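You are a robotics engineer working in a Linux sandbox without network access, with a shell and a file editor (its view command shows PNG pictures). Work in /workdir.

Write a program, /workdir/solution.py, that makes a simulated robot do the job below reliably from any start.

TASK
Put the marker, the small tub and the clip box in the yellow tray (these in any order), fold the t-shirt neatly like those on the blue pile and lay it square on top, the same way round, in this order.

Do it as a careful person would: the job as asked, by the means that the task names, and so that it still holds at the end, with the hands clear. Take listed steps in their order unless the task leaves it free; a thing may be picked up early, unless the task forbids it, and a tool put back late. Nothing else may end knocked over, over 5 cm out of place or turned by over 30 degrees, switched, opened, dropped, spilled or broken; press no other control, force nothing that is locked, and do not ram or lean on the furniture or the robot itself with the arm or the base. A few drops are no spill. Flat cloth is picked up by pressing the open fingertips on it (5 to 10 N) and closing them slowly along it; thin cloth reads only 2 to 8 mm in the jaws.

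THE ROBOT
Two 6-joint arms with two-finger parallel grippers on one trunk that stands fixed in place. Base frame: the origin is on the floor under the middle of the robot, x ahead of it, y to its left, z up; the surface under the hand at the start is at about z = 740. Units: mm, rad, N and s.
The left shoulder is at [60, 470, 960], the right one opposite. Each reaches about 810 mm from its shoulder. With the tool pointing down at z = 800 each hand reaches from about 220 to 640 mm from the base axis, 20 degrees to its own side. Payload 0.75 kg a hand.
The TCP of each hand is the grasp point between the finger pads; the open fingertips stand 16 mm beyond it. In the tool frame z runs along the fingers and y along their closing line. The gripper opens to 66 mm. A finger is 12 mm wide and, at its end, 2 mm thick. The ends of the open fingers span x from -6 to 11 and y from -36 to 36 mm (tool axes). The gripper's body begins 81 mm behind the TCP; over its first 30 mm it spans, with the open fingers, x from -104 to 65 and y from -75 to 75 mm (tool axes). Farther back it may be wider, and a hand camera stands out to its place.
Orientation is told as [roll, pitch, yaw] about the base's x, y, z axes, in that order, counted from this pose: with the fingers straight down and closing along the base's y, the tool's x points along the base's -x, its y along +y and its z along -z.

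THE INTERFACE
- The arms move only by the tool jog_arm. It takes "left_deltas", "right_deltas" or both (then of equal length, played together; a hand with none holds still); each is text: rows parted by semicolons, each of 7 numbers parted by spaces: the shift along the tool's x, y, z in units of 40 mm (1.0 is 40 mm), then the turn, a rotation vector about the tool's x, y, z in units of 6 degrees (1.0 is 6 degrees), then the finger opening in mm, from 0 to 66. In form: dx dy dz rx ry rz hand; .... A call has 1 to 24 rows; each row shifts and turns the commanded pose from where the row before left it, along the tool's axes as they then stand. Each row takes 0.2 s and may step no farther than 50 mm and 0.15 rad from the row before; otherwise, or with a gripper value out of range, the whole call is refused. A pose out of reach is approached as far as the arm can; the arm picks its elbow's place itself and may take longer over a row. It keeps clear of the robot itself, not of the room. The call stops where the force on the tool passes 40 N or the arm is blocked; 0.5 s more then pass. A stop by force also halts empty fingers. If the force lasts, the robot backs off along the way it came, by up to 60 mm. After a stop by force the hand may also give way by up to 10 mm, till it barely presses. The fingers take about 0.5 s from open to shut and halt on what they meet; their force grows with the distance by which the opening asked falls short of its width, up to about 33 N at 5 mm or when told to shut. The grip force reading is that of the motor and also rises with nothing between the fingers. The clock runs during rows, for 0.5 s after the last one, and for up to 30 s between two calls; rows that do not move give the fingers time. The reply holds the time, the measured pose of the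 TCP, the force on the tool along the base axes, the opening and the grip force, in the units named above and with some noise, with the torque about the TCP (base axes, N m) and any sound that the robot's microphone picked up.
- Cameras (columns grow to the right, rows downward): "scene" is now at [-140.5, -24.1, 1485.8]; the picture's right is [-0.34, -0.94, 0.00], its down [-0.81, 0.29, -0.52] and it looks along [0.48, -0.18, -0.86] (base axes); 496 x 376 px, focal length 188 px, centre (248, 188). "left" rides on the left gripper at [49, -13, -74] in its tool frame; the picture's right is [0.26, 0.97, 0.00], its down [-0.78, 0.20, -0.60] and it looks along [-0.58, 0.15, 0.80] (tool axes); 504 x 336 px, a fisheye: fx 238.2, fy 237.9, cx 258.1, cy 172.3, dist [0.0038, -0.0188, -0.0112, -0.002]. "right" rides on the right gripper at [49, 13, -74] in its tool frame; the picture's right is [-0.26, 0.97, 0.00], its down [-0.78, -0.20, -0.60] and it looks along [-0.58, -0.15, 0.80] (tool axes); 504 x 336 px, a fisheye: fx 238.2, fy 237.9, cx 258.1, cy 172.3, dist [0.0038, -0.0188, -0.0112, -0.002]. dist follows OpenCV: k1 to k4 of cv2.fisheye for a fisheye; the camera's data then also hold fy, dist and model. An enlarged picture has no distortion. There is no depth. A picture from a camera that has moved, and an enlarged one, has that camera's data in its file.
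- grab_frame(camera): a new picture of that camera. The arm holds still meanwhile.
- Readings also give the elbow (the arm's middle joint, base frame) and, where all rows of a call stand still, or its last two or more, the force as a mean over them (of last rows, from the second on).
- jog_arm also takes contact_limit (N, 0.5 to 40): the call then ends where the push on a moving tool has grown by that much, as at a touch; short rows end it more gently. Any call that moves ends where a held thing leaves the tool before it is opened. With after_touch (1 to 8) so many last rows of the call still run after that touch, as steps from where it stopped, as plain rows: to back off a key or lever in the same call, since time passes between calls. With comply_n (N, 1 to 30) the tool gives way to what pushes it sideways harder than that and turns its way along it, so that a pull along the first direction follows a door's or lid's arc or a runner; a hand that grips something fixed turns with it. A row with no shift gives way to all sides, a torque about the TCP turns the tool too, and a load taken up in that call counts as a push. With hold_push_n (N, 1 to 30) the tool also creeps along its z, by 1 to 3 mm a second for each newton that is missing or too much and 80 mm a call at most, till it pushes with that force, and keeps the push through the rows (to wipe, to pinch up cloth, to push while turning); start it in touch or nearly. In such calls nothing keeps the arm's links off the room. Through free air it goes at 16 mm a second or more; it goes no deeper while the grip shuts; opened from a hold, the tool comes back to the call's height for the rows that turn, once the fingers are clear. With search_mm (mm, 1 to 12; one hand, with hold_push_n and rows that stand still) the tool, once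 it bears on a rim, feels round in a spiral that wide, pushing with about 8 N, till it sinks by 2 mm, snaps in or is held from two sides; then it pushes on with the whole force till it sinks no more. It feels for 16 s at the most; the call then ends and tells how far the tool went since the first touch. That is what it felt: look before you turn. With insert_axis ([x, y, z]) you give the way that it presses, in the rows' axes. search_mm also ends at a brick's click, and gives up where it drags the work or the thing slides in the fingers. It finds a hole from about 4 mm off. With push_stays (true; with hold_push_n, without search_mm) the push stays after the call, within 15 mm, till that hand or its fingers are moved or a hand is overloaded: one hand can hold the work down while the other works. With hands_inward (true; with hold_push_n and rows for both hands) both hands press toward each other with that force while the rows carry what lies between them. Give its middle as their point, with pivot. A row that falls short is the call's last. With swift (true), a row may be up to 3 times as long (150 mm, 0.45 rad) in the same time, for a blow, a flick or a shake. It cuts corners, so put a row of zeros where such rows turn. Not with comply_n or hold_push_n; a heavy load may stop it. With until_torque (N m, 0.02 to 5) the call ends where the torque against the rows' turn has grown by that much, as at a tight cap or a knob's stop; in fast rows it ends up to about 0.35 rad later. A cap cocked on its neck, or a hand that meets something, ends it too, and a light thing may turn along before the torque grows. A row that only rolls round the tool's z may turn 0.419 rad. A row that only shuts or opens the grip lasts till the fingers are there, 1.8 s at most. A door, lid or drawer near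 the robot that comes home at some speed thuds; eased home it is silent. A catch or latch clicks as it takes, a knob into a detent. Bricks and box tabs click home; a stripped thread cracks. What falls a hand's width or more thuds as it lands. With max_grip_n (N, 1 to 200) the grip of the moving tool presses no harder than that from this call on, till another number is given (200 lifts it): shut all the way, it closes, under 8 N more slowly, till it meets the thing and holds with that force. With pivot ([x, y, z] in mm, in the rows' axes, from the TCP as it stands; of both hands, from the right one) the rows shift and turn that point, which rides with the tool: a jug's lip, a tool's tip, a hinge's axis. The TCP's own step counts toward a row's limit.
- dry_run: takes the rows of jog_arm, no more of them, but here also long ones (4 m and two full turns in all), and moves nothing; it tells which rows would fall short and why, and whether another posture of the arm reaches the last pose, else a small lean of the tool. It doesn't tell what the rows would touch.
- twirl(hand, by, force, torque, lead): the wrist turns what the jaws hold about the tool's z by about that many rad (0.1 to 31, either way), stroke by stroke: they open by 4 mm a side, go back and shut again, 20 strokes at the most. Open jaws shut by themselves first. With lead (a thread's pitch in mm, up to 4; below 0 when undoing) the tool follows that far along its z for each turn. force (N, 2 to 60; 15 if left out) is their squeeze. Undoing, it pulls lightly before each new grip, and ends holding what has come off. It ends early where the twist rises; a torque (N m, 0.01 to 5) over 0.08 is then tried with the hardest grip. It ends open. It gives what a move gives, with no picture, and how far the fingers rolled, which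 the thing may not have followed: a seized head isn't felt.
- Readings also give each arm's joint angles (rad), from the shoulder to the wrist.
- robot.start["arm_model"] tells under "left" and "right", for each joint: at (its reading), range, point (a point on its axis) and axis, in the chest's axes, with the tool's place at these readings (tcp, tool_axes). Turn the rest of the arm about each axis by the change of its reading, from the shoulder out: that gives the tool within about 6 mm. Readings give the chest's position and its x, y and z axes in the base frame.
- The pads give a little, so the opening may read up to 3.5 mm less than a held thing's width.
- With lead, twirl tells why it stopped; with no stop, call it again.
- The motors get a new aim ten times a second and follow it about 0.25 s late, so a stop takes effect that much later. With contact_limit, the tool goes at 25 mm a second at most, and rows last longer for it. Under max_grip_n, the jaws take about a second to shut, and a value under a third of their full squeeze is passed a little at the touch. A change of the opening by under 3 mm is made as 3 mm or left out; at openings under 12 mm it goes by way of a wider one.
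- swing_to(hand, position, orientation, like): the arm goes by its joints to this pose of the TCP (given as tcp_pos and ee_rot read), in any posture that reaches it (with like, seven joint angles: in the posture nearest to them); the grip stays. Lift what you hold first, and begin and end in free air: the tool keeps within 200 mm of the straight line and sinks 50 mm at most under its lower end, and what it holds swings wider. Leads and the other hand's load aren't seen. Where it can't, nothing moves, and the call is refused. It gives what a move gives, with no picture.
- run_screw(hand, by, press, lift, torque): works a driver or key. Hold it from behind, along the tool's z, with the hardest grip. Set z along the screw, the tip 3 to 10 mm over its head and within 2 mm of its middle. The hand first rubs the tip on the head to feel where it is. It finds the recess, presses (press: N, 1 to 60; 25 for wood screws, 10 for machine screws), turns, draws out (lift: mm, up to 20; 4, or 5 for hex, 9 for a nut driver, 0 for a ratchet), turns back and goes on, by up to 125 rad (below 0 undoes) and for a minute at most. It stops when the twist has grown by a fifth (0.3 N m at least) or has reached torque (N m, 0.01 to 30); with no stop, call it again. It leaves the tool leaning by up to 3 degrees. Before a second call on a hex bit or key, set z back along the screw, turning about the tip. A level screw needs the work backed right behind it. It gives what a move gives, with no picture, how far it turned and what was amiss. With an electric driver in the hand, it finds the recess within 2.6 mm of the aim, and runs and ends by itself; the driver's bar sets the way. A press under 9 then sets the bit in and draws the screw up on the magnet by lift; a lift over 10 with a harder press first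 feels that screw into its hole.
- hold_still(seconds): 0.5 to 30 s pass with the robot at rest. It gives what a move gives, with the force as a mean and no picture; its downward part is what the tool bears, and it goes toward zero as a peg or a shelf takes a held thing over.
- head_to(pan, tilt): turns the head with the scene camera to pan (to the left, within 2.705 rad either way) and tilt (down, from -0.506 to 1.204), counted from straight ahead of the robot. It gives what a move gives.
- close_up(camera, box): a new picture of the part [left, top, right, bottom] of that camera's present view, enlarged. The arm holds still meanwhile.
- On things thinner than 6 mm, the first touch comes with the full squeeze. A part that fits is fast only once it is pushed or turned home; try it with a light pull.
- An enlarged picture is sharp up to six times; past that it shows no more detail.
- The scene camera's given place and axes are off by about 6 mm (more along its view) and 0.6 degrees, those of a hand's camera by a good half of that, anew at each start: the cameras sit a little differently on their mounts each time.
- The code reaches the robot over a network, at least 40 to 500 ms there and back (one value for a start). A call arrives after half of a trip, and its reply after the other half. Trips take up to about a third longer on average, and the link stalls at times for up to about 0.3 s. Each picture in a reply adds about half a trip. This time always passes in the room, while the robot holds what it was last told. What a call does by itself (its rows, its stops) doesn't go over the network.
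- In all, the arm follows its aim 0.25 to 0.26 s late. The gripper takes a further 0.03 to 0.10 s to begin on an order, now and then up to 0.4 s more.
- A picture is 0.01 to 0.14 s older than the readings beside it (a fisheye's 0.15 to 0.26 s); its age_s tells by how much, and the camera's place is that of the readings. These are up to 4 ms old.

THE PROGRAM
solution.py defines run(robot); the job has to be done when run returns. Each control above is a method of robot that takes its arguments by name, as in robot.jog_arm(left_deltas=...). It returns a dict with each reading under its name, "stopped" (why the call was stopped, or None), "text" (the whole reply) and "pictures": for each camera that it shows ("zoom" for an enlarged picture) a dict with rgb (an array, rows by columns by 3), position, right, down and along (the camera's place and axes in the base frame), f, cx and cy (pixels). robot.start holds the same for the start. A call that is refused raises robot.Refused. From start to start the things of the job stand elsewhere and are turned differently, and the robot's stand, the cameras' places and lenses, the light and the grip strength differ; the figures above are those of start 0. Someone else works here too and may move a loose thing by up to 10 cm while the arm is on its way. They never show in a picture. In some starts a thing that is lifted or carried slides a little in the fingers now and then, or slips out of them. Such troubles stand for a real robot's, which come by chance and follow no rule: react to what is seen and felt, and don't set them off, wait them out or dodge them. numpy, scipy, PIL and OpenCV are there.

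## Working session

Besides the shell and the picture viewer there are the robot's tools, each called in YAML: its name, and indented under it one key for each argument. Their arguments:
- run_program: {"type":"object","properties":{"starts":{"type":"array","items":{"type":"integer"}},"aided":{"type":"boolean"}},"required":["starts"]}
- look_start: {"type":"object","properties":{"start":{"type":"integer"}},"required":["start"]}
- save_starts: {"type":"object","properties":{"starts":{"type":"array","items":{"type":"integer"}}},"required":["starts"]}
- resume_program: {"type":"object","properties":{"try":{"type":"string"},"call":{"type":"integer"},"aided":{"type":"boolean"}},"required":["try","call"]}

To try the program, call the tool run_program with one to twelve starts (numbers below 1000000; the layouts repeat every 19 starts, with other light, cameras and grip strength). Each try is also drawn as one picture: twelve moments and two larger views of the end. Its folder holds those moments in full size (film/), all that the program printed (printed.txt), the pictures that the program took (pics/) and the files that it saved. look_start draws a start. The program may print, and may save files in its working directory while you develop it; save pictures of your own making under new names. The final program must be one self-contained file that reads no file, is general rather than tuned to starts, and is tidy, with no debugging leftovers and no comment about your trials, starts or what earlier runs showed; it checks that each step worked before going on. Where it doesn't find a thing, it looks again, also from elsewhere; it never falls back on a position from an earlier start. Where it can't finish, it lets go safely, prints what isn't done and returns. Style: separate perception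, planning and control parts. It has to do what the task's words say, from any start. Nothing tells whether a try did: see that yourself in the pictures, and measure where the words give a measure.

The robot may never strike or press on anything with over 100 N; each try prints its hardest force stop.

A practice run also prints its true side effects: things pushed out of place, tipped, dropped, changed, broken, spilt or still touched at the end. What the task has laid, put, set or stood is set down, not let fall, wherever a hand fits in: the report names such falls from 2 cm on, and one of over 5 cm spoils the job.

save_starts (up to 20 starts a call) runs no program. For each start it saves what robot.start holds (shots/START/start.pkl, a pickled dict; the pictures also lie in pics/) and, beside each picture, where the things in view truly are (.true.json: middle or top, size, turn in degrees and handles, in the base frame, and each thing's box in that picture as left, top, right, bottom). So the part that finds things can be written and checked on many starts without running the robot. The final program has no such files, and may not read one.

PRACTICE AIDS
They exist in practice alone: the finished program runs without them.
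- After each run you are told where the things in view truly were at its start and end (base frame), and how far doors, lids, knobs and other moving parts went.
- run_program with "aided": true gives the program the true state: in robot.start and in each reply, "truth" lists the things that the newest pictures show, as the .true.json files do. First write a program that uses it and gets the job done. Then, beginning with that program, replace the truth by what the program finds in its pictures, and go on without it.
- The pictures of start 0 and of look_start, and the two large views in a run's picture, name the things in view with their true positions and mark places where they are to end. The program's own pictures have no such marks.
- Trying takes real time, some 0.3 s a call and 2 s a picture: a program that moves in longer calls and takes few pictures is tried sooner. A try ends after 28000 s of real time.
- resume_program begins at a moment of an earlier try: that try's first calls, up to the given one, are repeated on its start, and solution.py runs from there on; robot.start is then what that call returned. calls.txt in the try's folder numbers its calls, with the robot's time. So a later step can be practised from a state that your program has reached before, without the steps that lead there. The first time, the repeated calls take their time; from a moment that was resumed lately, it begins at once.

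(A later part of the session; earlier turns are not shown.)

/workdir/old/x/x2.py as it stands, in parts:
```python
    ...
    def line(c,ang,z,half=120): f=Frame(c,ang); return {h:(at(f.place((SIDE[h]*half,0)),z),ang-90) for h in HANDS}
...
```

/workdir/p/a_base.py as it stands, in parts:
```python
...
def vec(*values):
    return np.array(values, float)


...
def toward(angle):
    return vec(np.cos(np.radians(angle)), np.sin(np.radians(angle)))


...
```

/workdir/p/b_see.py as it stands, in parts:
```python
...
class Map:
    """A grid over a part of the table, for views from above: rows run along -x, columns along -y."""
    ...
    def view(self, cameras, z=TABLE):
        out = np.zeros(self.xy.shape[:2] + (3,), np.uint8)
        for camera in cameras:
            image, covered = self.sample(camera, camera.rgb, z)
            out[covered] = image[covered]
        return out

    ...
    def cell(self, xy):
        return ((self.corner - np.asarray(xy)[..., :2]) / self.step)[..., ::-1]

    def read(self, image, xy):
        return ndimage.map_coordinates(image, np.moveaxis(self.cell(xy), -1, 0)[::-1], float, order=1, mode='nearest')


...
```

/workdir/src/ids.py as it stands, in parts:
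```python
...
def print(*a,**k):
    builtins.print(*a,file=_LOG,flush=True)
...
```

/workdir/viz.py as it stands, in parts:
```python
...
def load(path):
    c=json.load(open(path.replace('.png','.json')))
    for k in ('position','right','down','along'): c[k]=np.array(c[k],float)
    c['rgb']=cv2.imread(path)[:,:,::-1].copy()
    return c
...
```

View /workdir/tmp/b.png

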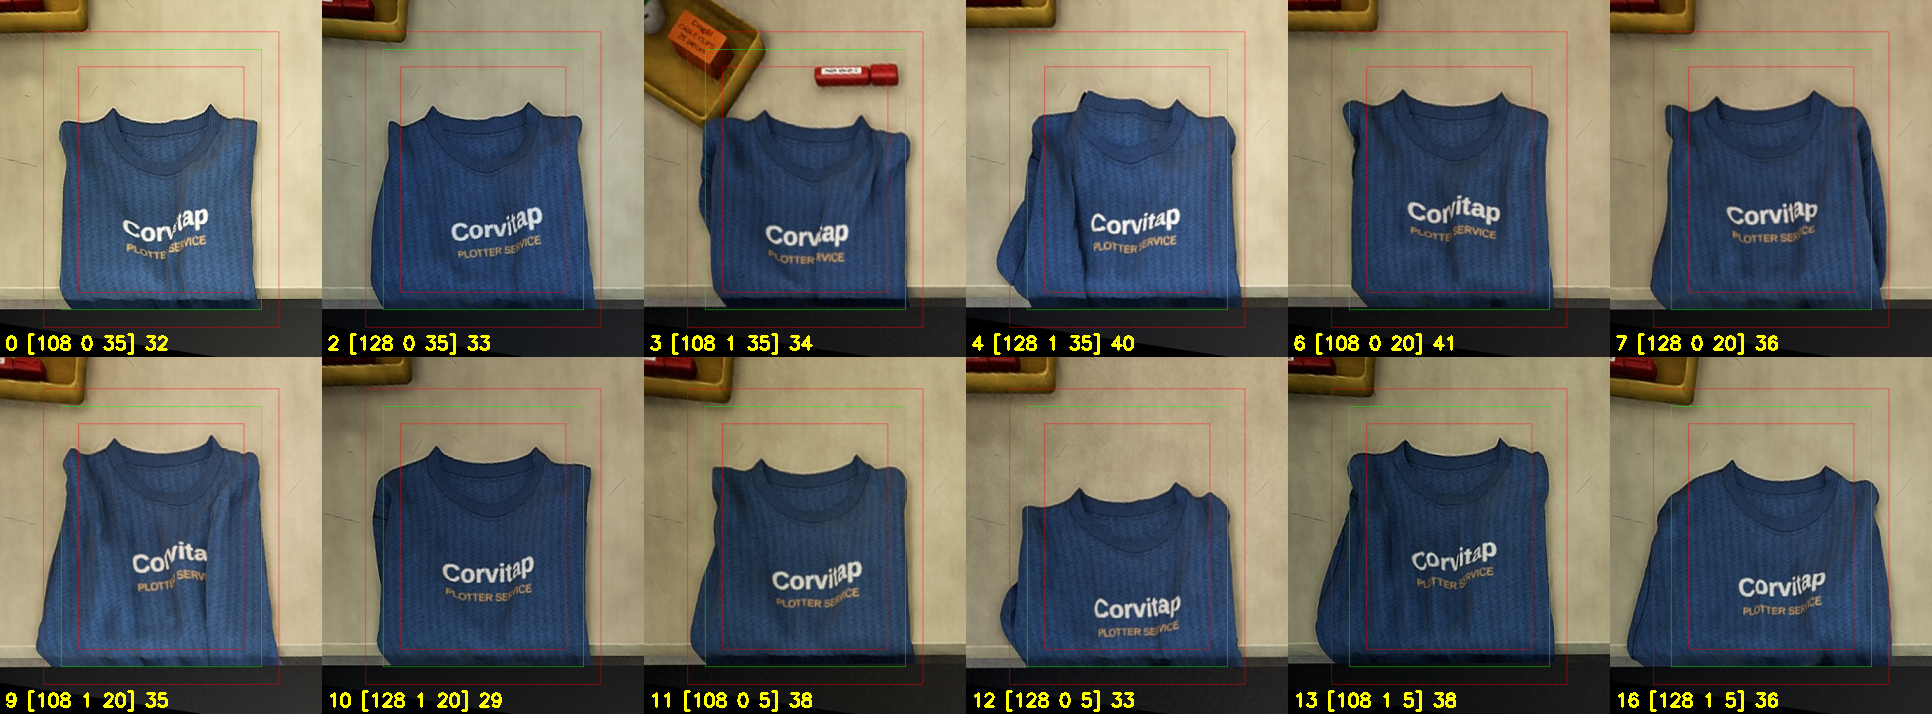

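View /workdir/tmp/a.png

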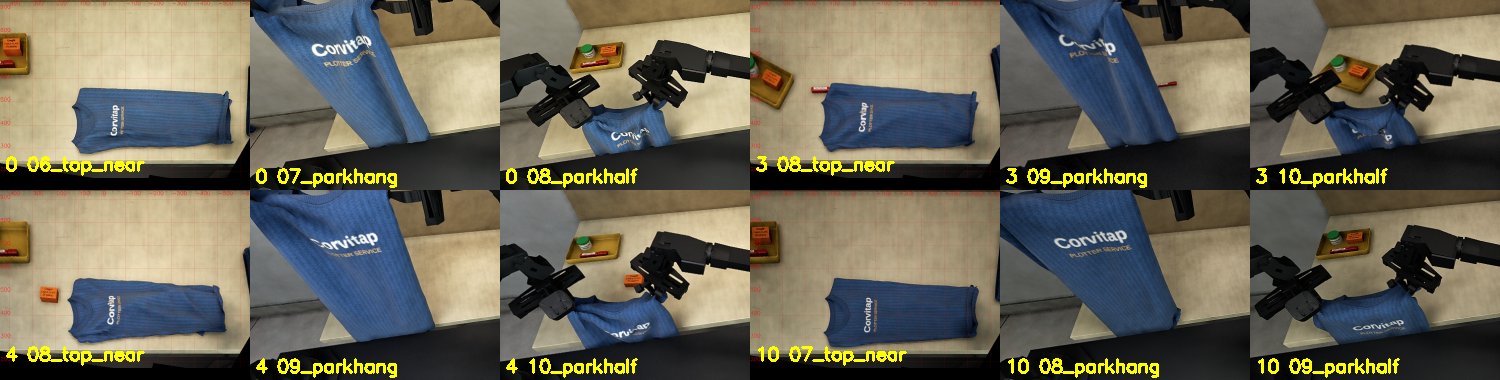

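```bash
cd /workdir; python3 ms.py 019 hang,rev,mid_laid 4 tmp/a.png 7,9,12; for s in 0 3 4 6 9 11 12 13 16; do echo -n "$s "; awk '/## Folding.lay_on_pile/{f=1} /LAID|!!/{f=0} f' runs/020_start$s/log.txt | grep -E 'max_grip_n|n=3 \{\} L.* R' | grep -oE '[LR]\[|w[0-9.]+' | tr '\n' ' '; echo; done
```

```text
0 L[ w55.9 R[ w55.5 L[ w3.6 R[ w5.3 L[ w3.2 R[ w4.2 
3 L[ w55.9 R[ w55.9 L[ w4.1 R[ w6.1 L[ w3.6 R[ w5.8 
4 L[ w56.5 R[ w56.3 L[ w5.0 R[ w6.5 L[ w4.6 R[ w5.2 
6 L[ w56.0 R[ w56.0 L[ w4.5 R[ w7.4 L[ w3.8 R[ w6.4 
9 L[ w56.3 R[ w56.0 L[ w7.0 R[ w5.6 L[ w5.0 R[ w5.3 
11 L[ w55.8 R[ w56.1 L[ w3.6 R[ w8.1 L[ w3.3 R[ w7.2 
12 L[ w55.9 R[ w55.9 L[ w6.4 R[ w6.9 L[ w5.5 R[ w4.8 
13 L[ w56.1 R[ w56.1 L[ w5.0 R[ w6.7 L[ w4.6 R[ w5.0 
16 L[ w55.4 R[ w56.1 L[ w6.0 R[ w6.0 L[ w5.6 R[ w5.8 
```

View /workdir/tmp/a.png

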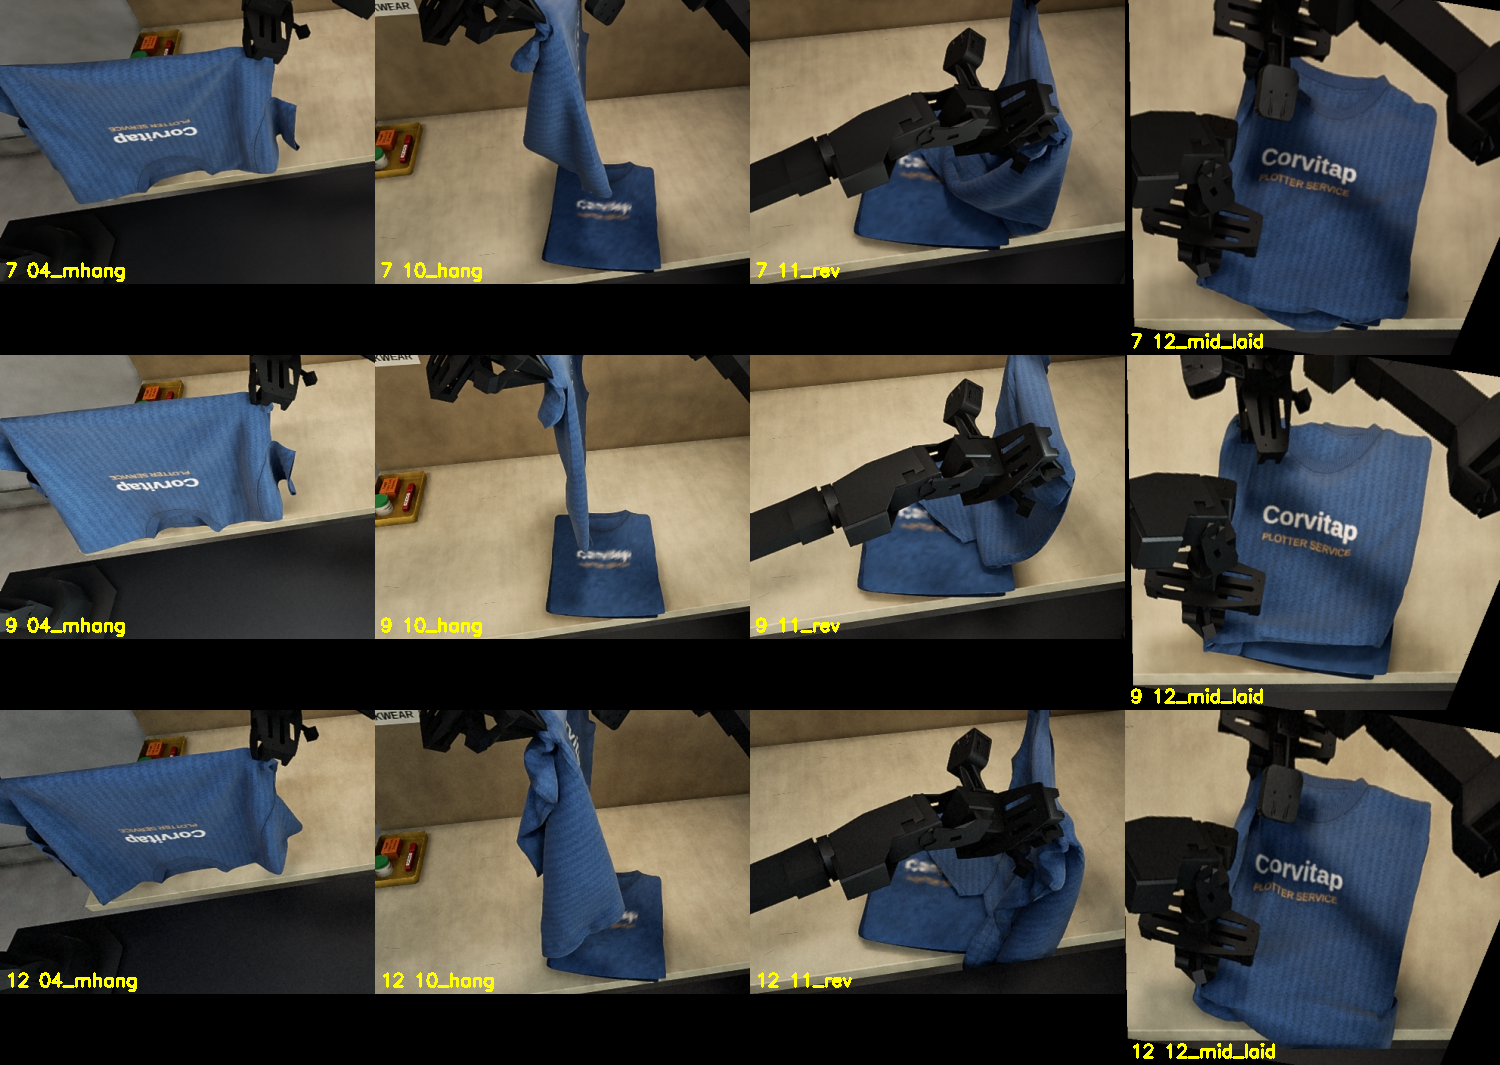

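```bash
cd /workdir; for s in 0 2 3 4 6 7 9 10 11 12 13 16; do echo -n "$s "; awk '/## Folding.shake_out/{f=1} /## Folding.see \(4, 100|!!/{if(f)exit} f' runs/020_start$s/log.txt | python3 -c "
import sys,re
L=sys.stdin.read().split('\n')
print(re.findall(r'left:\((.*?)\),',[l for l in L if l.startswith('=> pinch')][0])[0],end=' | ')
i=[k for k,l in enumerate(L) if 'max_grip' in l][0]
for l in L[i-1:i+7]:
    m=re.findall(r'L(\[.*?\]).*?F(\[.*?\]) w([0-9.]+)',l)
    if m: print(m[0][0] if l in L[i-1:i+1] else '',m[0][2],end=' ')
print()
"; done; python3 ms.py 019 top_B1 6 tmp/a.png; cat > tmp/heap.py <<'E'
import sys; sys.path.insert(0,'.')
from meas import *
def ascam(l):
    c=object.__new__(Camera); c.__dict__.update(l['cam']); return c
g=Map((350,700),(-200,80),0.4)
L=pickle.load(open('runs/020_start4/m03_see.pkl','rb'))
im=g.view([ascam(l) for l in L],748)[:,:,::-1].copy()
im=np.clip(im*1.6,0,255).astype(np.uint8)
for x in range(400,700,50): r=int((700-x)/.4); cv2.line(im,(0,r),(20,r),(0,0,255),1); cv2.putText(im,str(x),(0,r-2),0,.5,(0,0,255),1)
for y in range(-150,80,50): r=int((80-y)/.4); cv2.line(im,(r,0),(r,20),(0,0,255),1); cv2.putText(im,str(y),(r+2,14),0,.5,(0,0,255),1)
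for p,yaw,col in (((420,-8),-50,(0,255,0)),((421,-18),-30,(0,0,255))):
    for s in (-1,1): cv2.circle(im,tuple(int(v) for v in g.cell(vec(*p)+s*28*toward(yaw+90))),5,col,-1)
for p in ((457,14),(637,0),(566,-48)): cv2.circle(im,tuple(int(v) for v in g.cell(vec(*p))),4,(0,255,255),-1)
cv2.imwrite('tmp/b.png',im)
E
python3 tmp/heap.py
```

```text
0 [420.  -18.8], -30.0 | [420. -22. 747.] 55.5 [419. -27. 746.] 6.1  5.3  5.1  5.9  5.1  40.3 
2 [420. -15.], -50.0 | [421. -18. 744.] 55.4 [423. -27. 743.] 5.6  5.6  5.6  5.6  5.3  40.3 
3 [422.5 -16.2], -35.0 | [423. -21. 742.] 55.4 [422. -26. 741.] 8.2  4.9  4.9  5.3  4.9  40.0 
4 [422.5 -18.8], -35.0 | [425. -24. 743.] 55.4 [425. -29. 743.] 5.7  5.5  5.7  6.3  5.7  39.7 
6 [421.2 -18.8], -35.0 | [422. -24. 744.] 55.4 [422. -30. 744.] 8.0  7.4  7.0  5.1  4.8  39.7 
7 [420.  -17.5], -30.0 | [420. -21. 746.] 56.0 [422. -29. 745.] 6.3  6.3  6.3  6.6  6.3  40.2 
9 [421.2 -18.8], -30.0 | [422. -23. 748.] 55.4 [421. -29. 747.] 7.6  3.9  4.2  4.5  4.2  40.0 
10 [420.  -17.5], -35.0 | [421. -22. 745.] 55.9 [421. -29. 745.] 7.8  7.4  0.0 
11 [422.5 -18.8], -40.0 | [424. -24. 745.] 55.5 [422. -30. 745.] 5.7  5.7  5.7  6.6  5.7  39.9 
12 [420.  -18.8], -50.0 | [420. -23. 744.] 55.9 [422. -27. 743.] 4.6  4.6  3.7  3.9  3.7  39.8 
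13 [422.5 -18.8], -40.0 | [422. -21. 745.] 56.0 [421. -25. 744.] 6.9  6.7  6.3  6.3  5.7  39.8 
16 [420. -15.], -40.0 | [420. -18. 744.] 55.4 [418. -23. 743.] 8.3  4.9  5.1  5.3  4.9  40.0 
```

View /workdir/tmp/a.png

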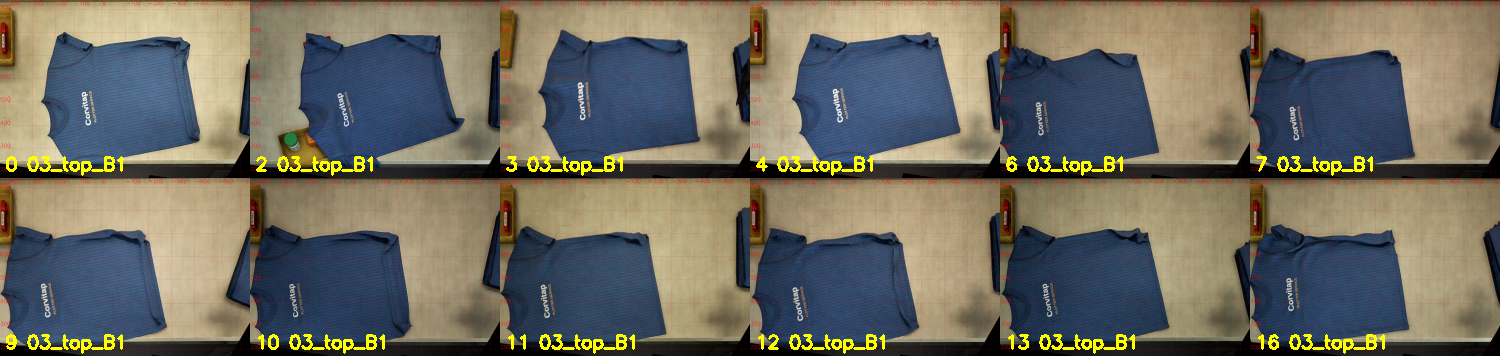

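View /workdir/tmp/b.png

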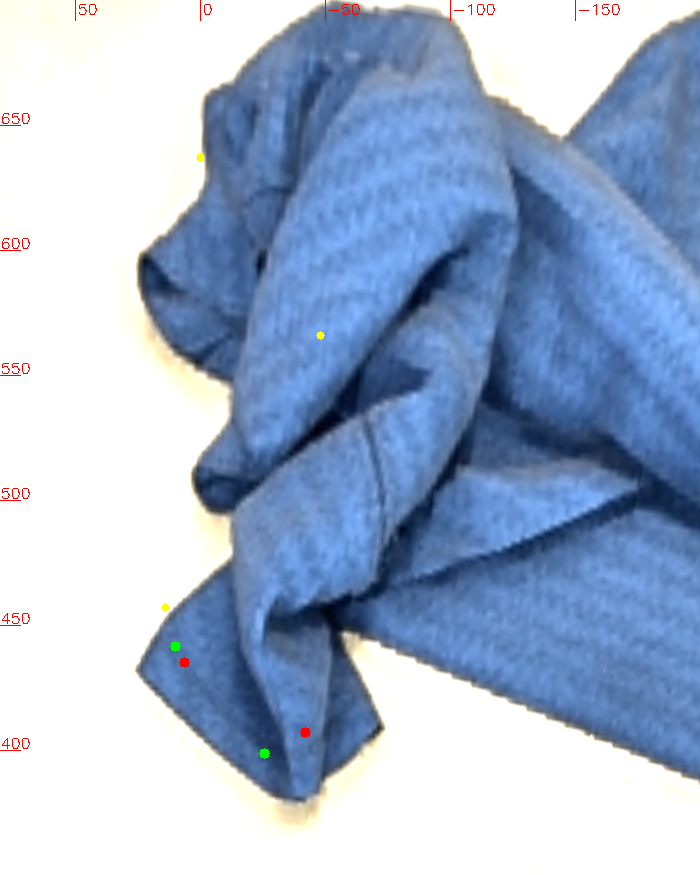

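```bash
cd /workdir; ls; wc -l p/*.py; cat mk.sh
```

```text
big.py
cal0.py
cal1.py
cal2.py
cal3.py
cal4.py
cal5.py
cal6.py
fake.py
meas.py
mk.sh
mkres.py
mock.py
ms.py
multi.py
old
p
pics
pics.py
pz.py
runs
sag.py
shots
solution.py
src
start0
tcl.py
tmp
viz.py
  138 p/a_base.py
   59 p/b1_things.py
   84 p/b2_cloth.py
  203 p/b_see.py
   73 p/c1_things.py
   86 p/c2_shirt.py
   53 p/c_plan.py
  234 p/d_ctl.py
  383 p/e_steps.py
   86 p/x_dbg.py
   11 p/x_var.py
 1410 total
#!/bin/bash
cd /workdir/p; cat "$@" > ../solution.py; python3 -c "import ast;ast.parse(open('../solution.py').read())"
```

```bash
cd /workdir; cat p/a_base.py p/b_see.py
```

```text
"""Puts three small things in a tray, folds a t-shirt and lays it on the pile.

Units are mm and degrees, in the base frame.  A hand's place is that of its fingertips.
"""
from contextlib import suppress
from dataclasses import dataclass, replace

import cv2
import numpy as np
from scipy import ndimage
from scipy.optimize import least_squares
from scipy.spatial.transform import Rotation

LEFT, RIGHT = HANDS = ('left', 'right')
SIDE = {LEFT: 1, RIGHT: -1}
TABLE = 740.0
TABLE_FRONT, TABLE_BACK, TABLE_LEFT, TABLE_RIGHT = 240.0, 930.0, 545.0, -1000.0

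UPPER_ARM, FOREARM, WRIST_TO_TCP, TCP_TO_TIP = 305.9, 300.0, 200.0, 16.0
UPPER_ARM_BEND = 0.1974
SHOULDER = {hand: np.array([60.0, 470.0 * SIDE[hand], 960.0]) for hand in HANDS}
TOOL_DOWN = np.diag([-1.0, 1.0, -1.0])
OPEN = 66.0


class Failure(Exception):
    """A step did not work."""


class Mishap(Failure):
    """The shirt did not behave; beginning anew with it may help."""


# ---------------------------------------------------------------- geometry

def vec(*values):
    return np.array(values, float)


def at(xy, height=0.0):
    """The point that lies height above the table at xy."""
    return vec(xy[0], xy[1], TABLE + height)


def norm(v):
    return np.linalg.norm(v, axis=-1)


def unit(v):
    return v / (norm(v) + 1e-9)


def limited(v, most):
    return v * min(1.0, most / (norm(v) + 1e-9))


def heading(v):
    return np.degrees(np.arctan2(v[1], v[0]))


def toward(angle):
    return vec(np.cos(np.radians(angle)), np.sin(np.radians(angle)))


def wrap(angle, period=360.0):
    return (angle + period / 2) % period - period / 2


def spin(rotvec):
    """The matrix of a rotation vector given in degrees."""
    return Rotation.from_rotvec(np.radians(rotvec)).as_matrix()


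def spin_of(matrix):
    return np.degrees(Rotation.from_matrix(matrix).as_rotvec())


def main_axis(points):
    """The middle of the points, the heading along which they spread most, and their length that way."""
    middle = points.mean(0)
    way = np.linalg.eigh(np.cov(points.T))[1][:, 1]
    return middle, heading(way), np.ptp(points @ way)


class Frame:
    """Places on a flat thing: v runs against its heading (down a shirt, from the collar), u across it to the left."""

    def __init__(self, origin, angle):
        self.origin, self.angle = np.asarray(origin, float), angle
        self.axes = np.array([toward(angle + 90), -toward(angle)])

    def place(self, uv):
        return self.origin + np.asarray(uv, float) @ self.axes

    def local(self, xy):
        return (np.asarray(xy, float)[..., :2] - self.origin) @ self.axes.T

    def moved(self, uv, turn=0.0):
        return Frame(self.place(uv), self.angle + turn)

    def near(self, other, distance, turn, period=360.0):
        return norm(self.origin - other.origin) < distance and abs(wrap(self.angle - other.angle, period)) < turn


def azimuth(hand, point):
    return heading(np.asarray(point)[:2] - SHOULDER[hand][:2])


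def arm_angles(hand, wrist):
    """Distance of the wrist from the shoulder, the shoulder's angle and the forearm's direction."""
    offset = wrist - SHOULDER[hand]
    radius, distance = norm(offset[..., :2]), norm(offset)
    span = np.clip(distance, 20.0, UPPER_ARM + FOREARM - 0.1)
    slope = np.arctan2(radius, offset[..., 2])
    at_shoulder = np.arccos((UPPER_ARM ** 2 + span ** 2 - FOREARM ** 2) / (2 * UPPER_ARM * span))
    at_wrist = np.arccos((FOREARM ** 2 + span ** 2 - UPPER_ARM ** 2) / (2 * FOREARM * span))
    level = np.sin(slope + at_wrist) / np.maximum(radius, 1.0)
    forearm = np.stack([offset[..., 0] * level, offset[..., 1] * level, np.cos(slope + at_wrist)], -1)
    return distance, slope - at_shoulder - UPPER_ARM_BEND, forearm


def joint_axes(hand, tcp, axes):
    """Direction and a point of each of the six joint axes, from the shoulder out."""
    wrist = tcp - WRIST_TO_TCP * axes[:, 2]
    forearm = arm_angles(hand, wrist)[2]
    across = vec(*toward(azimuth(hand, wrist) + 90), 0)
    return [(vec(0, 0, 1), SHOULDER[hand]), (across, SHOULDER[hand]), (across, wrist - FOREARM * forearm),
            (forearm, wrist), (unit(np.cross(forearm, axes[:, 2])), wrist), (axes[:, 2], wrist)]


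def arm_error(joints, error):
    """The motion (matrix, shift) from the read to the true tool, for six joint offsets and a shift."""
    matrix, shift = np.eye(3), error[6:9].copy()
    for turn, (_, point) in zip(spin([axis * offset for (axis, _), offset in zip(joints, error)]), joints):
        shift += matrix @ (point - turn @ point)
        matrix = matrix @ turn
    return matrix, shift


# ---------------------------------------------------------------- perception: cameras

class Camera:
    """A picture with the place and lens of the camera that took it."""

    def __init__(self, picture):
        self.rgb = np.ascontiguousarray(picture['rgb'])
        self.position = np.array(picture['position'], float)
        self.axes = np.array([picture[key] for key in ('right', 'down', 'along')], float).T
        self.focal = vec(picture['f'], picture.get('fy', picture['f']))
        self.centre = vec(picture['cx'], picture['cy'])
        self.fisheye = picture['dist'] if picture.get('model') == 'fisheye' else None

    def placed(self, position, axes):
        other = object.__new__(Camera)
        other.__dict__.update(self.__dict__, position=position, axes=axes)
        return other

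    def remounted(self, error):
        """The camera turned and shifted along its own axes."""
        return self.placed(self.position + self.axes @ error[3:6], self.axes @ spin(error[:3]))

    def carried(self, matrix, shift):
        return self.placed(matrix @ self.position + shift, matrix @ self.axes)

    def local(self, points):
        return (points - self.position) @ self.axes

    def project(self, points):
        local = self.local(points)
        flat, depth = local[..., :2], local[..., 2]
        if self.fisheye is None:
            scale, seen = 1 / np.maximum(depth, 1.0), depth > 1
        else:
            radius = norm(flat) + 1e-9
            angle = np.arctan2(radius, depth)
            scale, seen = angle * np.polyval([*self.fisheye[::-1], 1], angle ** 2) / radius, angle < 1.0
        return np.where(seen[..., None], self.centre + self.focal * flat * scale[..., None], -99.0)

    def hit(self, rays, z=TABLE):
        """Where rays, given in the camera's axes, meet the level z."""
        rays = rays @ self.axes.T
        return (self.position + rays * ((z - self.position[2]) / rays[..., 2:]))[..., :2]


class Map:
    """A grid over a part of the table, for views from above: rows run along -x, columns along -y."""

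    def __init__(self, x_range, y_range, step):
        self.corner, self.step = vec(x_range[1], y_range[1]), step
        self.xy = np.stack(np.meshgrid(np.arange(x_range[1], x_range[0], -step),
                                       np.arange(y_range[1], y_range[0], -step), indexing='ij'), -1)

    def sample(self, camera, image, z=TABLE):
        """The image laid onto the level z, and where it covers the grid."""
        pixel = camera.project(np.dstack([self.xy, np.full(self.xy.shape[:2], z)])).astype(np.float32) - 0.5
        covered = np.all((pixel > 1) & (pixel < vec(*image.shape[1::-1]) - 2), -1)
        return cv2.remap(image, pixel, None, cv2.INTER_LINEAR), covered

    def view(self, cameras, z=TABLE):
        out = np.zeros(self.xy.shape[:2] + (3,), np.uint8)
        for camera in cameras:
            image, covered = self.sample(camera, camera.rgb, z)
            out[covered] = image[covered]
        return out

    def place(self, cells):
        """xy of cells given as OpenCV points (column, row)."""
        return self.corner - self.step * np.asarray(cells, float)[..., ::-1]

    def cell(self, xy):
        return ((self.corner - np.asarray(xy)[..., :2]) / self.step)[..., ::-1]

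    def read(self, image, xy):
        return ndimage.map_coordinates(image, np.moveaxis(self.cell(xy), -1, 0)[::-1], float, order=1, mode='nearest')


def channels(rgb):
    return np.moveaxis(rgb.astype(np.float32), -1, 0)


def is_table(rgb):
    r, g, b = channels(cv2.GaussianBlur(rgb, (0, 0), 1))
    return (g > 70) & (b < 1.02 * g) & (b > 0.5 * g) & (r < 1.3 * g) & (r > 0.75 * g)


def is_blue(rgb):
    r, g, b = channels(rgb)
    return ((b - r) > 0.2 * (b + r + 20)) & (b > 1.08 * g)


def is_dark(rgb):
    return (rgb.max(-1) < 60) & (np.ptp(rgb, axis=-1) < 18)


def blobs(mask, least=1):
    """The connected parts of a mask that have at least so many cells, the largest first."""
    _, labels, stats, _ = cv2.connectedComponentsWithStats(mask.astype(np.uint8))
    areas = stats[1:, cv2.CC_STAT_AREA]
    return [labels == k + 1 for k in np.argsort(-areas) if areas[k] >= least]


def outline(grid, blob):
    contours = cv2.findContours(blob.astype(np.uint8), cv2.RETR_EXTERNAL, cv2.CHAIN_APPROX_NONE)[0]
    return grid.place(max(contours, key=len)[:, 0])


# ---------------------------------------------------------------- perception: calibration

class Calibration:
    """Finds the offsets of the joints and the camera mounts from the grain of the table top,
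    which the hands' cameras and the scene camera see alike."""

    PATCH = 22
    SCENE_SPREAD = [0.4] * 3 + [4.5] * 3
    ARM_SPREAD = [1, 1, 1, 3, 3, 3] + [10, 10, 3] + [0.25] * 3 + [2.5] * 3

    def __init__(self):
        self.scene = np.zeros(6)
        self.arm = {hand: np.zeros(9) for hand in HANDS}
        self.mount = {hand: np.zeros(6) for hand in HANDS}
        self.grid = Map((TABLE_FRONT + 10, 900), (-985, 510), 1.5)

    def tool_error(self, hand, tcp, axes):
        return arm_error(joint_axes(hand, tcp, axes), self.arm[hand])

    def grain(self, camera):
        brightness = np.log(camera.rgb[..., :2].mean(-1, dtype=np.float32) + 10)
        bare = cv2.erode(is_table(camera.rgb).astype(np.float32), np.ones((7, 7)))
        both, covered = self.grid.sample(camera, np.dstack([brightness, bare]))
        weight = (covered & (both[..., 1] > 0.9)).astype(np.float32)
        if camera.fisheye is not None:
            weight *= norm(self.grid.xy - camera.position[:2]) < 2 * (camera.position[2] - TABLE)
        fine, coarse = (cv2.GaussianBlur(both[..., 0] * weight, (0, 0), sigma)
                        / (cv2.GaussianBlur(weight, (0, 0), sigma) + 1e-4) for sigma in (1.3, 6))
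        return np.clip(fine - coarse, -0.03, 0.03) * weight, weight

    def match(self, camera, reference, search):
        """Rays of the camera to patches of the table, and the patches' places in the reference."""
        grain, weight = self.grain(camera)
        half, margin = self.PATCH, self.PATCH + search
        usable = cv2.blur(weight * reference[1], (2 * half, 2 * half)) > 0.8
        rays, places = [], []
        for row in range(margin, grain.shape[0] - margin, half):
            for col in range(margin, grain.shape[1] - margin, half):
                if not usable[row, col]:
                    continue
                score = cv2.matchTemplate(reference[0][row - margin:row + margin, col - margin:col + margin],
                                          grain[row - half:row + half, col - half:col + half], cv2.TM_CCOEFF_NORMED)
                _, best, _, (u, v) = cv2.minMaxLoc(score)
                if best > 0.35 and 0 < u < 2 * search and 0 < v < 2 * search:
                    fine = [(a - c) / (2 * (a - 2 * b + c) - 1e-9) for a, b, c in (score[v, u - 1:u + 2], score[v - 1:v + 2, u])]
                    rays.append(camera.local(at(self.grid.xy[row, col])))
                    places.append(self.grid.place(vec(col + u, row + v) - search + fine))
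        return np.array(rays), np.array(places)

    def register(self, camera, reference):
        """Matches from coarse to fine; None if too few patches agree."""
        error = np.zeros(6)
        for search, tolerances in ((30, (10, 3, 1.5)), (8, (1.5,)), (4, (1.5,))):
            rays, places = self.match(camera.remounted(error), reference, search)
            if len(rays) < 10:
                return None
            for tolerance in tolerances:
                error = least_squares(lambda e: np.r_[(camera.remounted(e).hit(rays) - places).ravel(), e[:3] / 5, e[3:] / 15],
                                      error, loss='cauchy', f_scale=tolerance).x
        agree = norm(camera.remounted(error).hit(rays) - places) < 2.5
        return (rays[agree], places[agree]) if agree.sum() >= max(20, 0.7 * len(agree)) else None

    def solve(self, scene_views, shots):
        """shots: (hand, read TCP, read tool axes, camera).  Tells whether there was enough to go by."""
        reference = np.zeros((2,) + self.grid.xy.shape[:2], np.float32)
        for view in scene_views:
            seen = np.array(self.grain(view))
            reference = np.where(seen[1] > 0, seen, reference)
        scene, pairs = scene_views[0], []
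        for hand, tcp, axes, camera in shots:
            found = self.register(camera, reference)
            if found:
                scene_rays = scene.local(np.c_[found[1], np.full(len(found[1]), TABLE)])
                pairs.append((hand, joint_axes(hand, tcp, axes), camera, found[0], scene_rays))
        if any(sum(pair[0] == hand for pair in pairs) < 3 for hand in HANDS):
            return False
        spread = vec(*self.SCENE_SPREAD, *self.ARM_SPREAD, *self.ARM_SPREAD)
        usual = {hand: vec(450, 300 * SIDE[hand], 800) for hand in HANDS}

        def misfit(values):
            self.scene = values[:6]
            self.arm = {LEFT: values[6:15], RIGHT: values[21:30]}
            self.mount = {LEFT: values[15:21], RIGHT: values[30:36]}
            true_scene, out = scene.remounted(self.scene), [values / spread]
            for hand, joints, camera, rays, scene_rays in pairs:
                true = camera.remounted(self.mount[hand]).carried(*arm_error(joints, self.arm[hand]))
                out.append((true.hit(rays) - true_scene.hit(scene_rays)).ravel() / 2.5)
            for hand, tcp in usual.items():
                matrix, shift = self.tool_error(hand, tcp, TOOL_DOWN)
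                out.append((matrix @ tcp + shift - tcp) * vec(0.3, 0.3, 1.5))
            return np.concatenate(out)

        misfit(least_squares(misfit, np.zeros(len(spread)), loss='soft_l1', x_scale=spread, ftol=1e-4).x)
        return True
```

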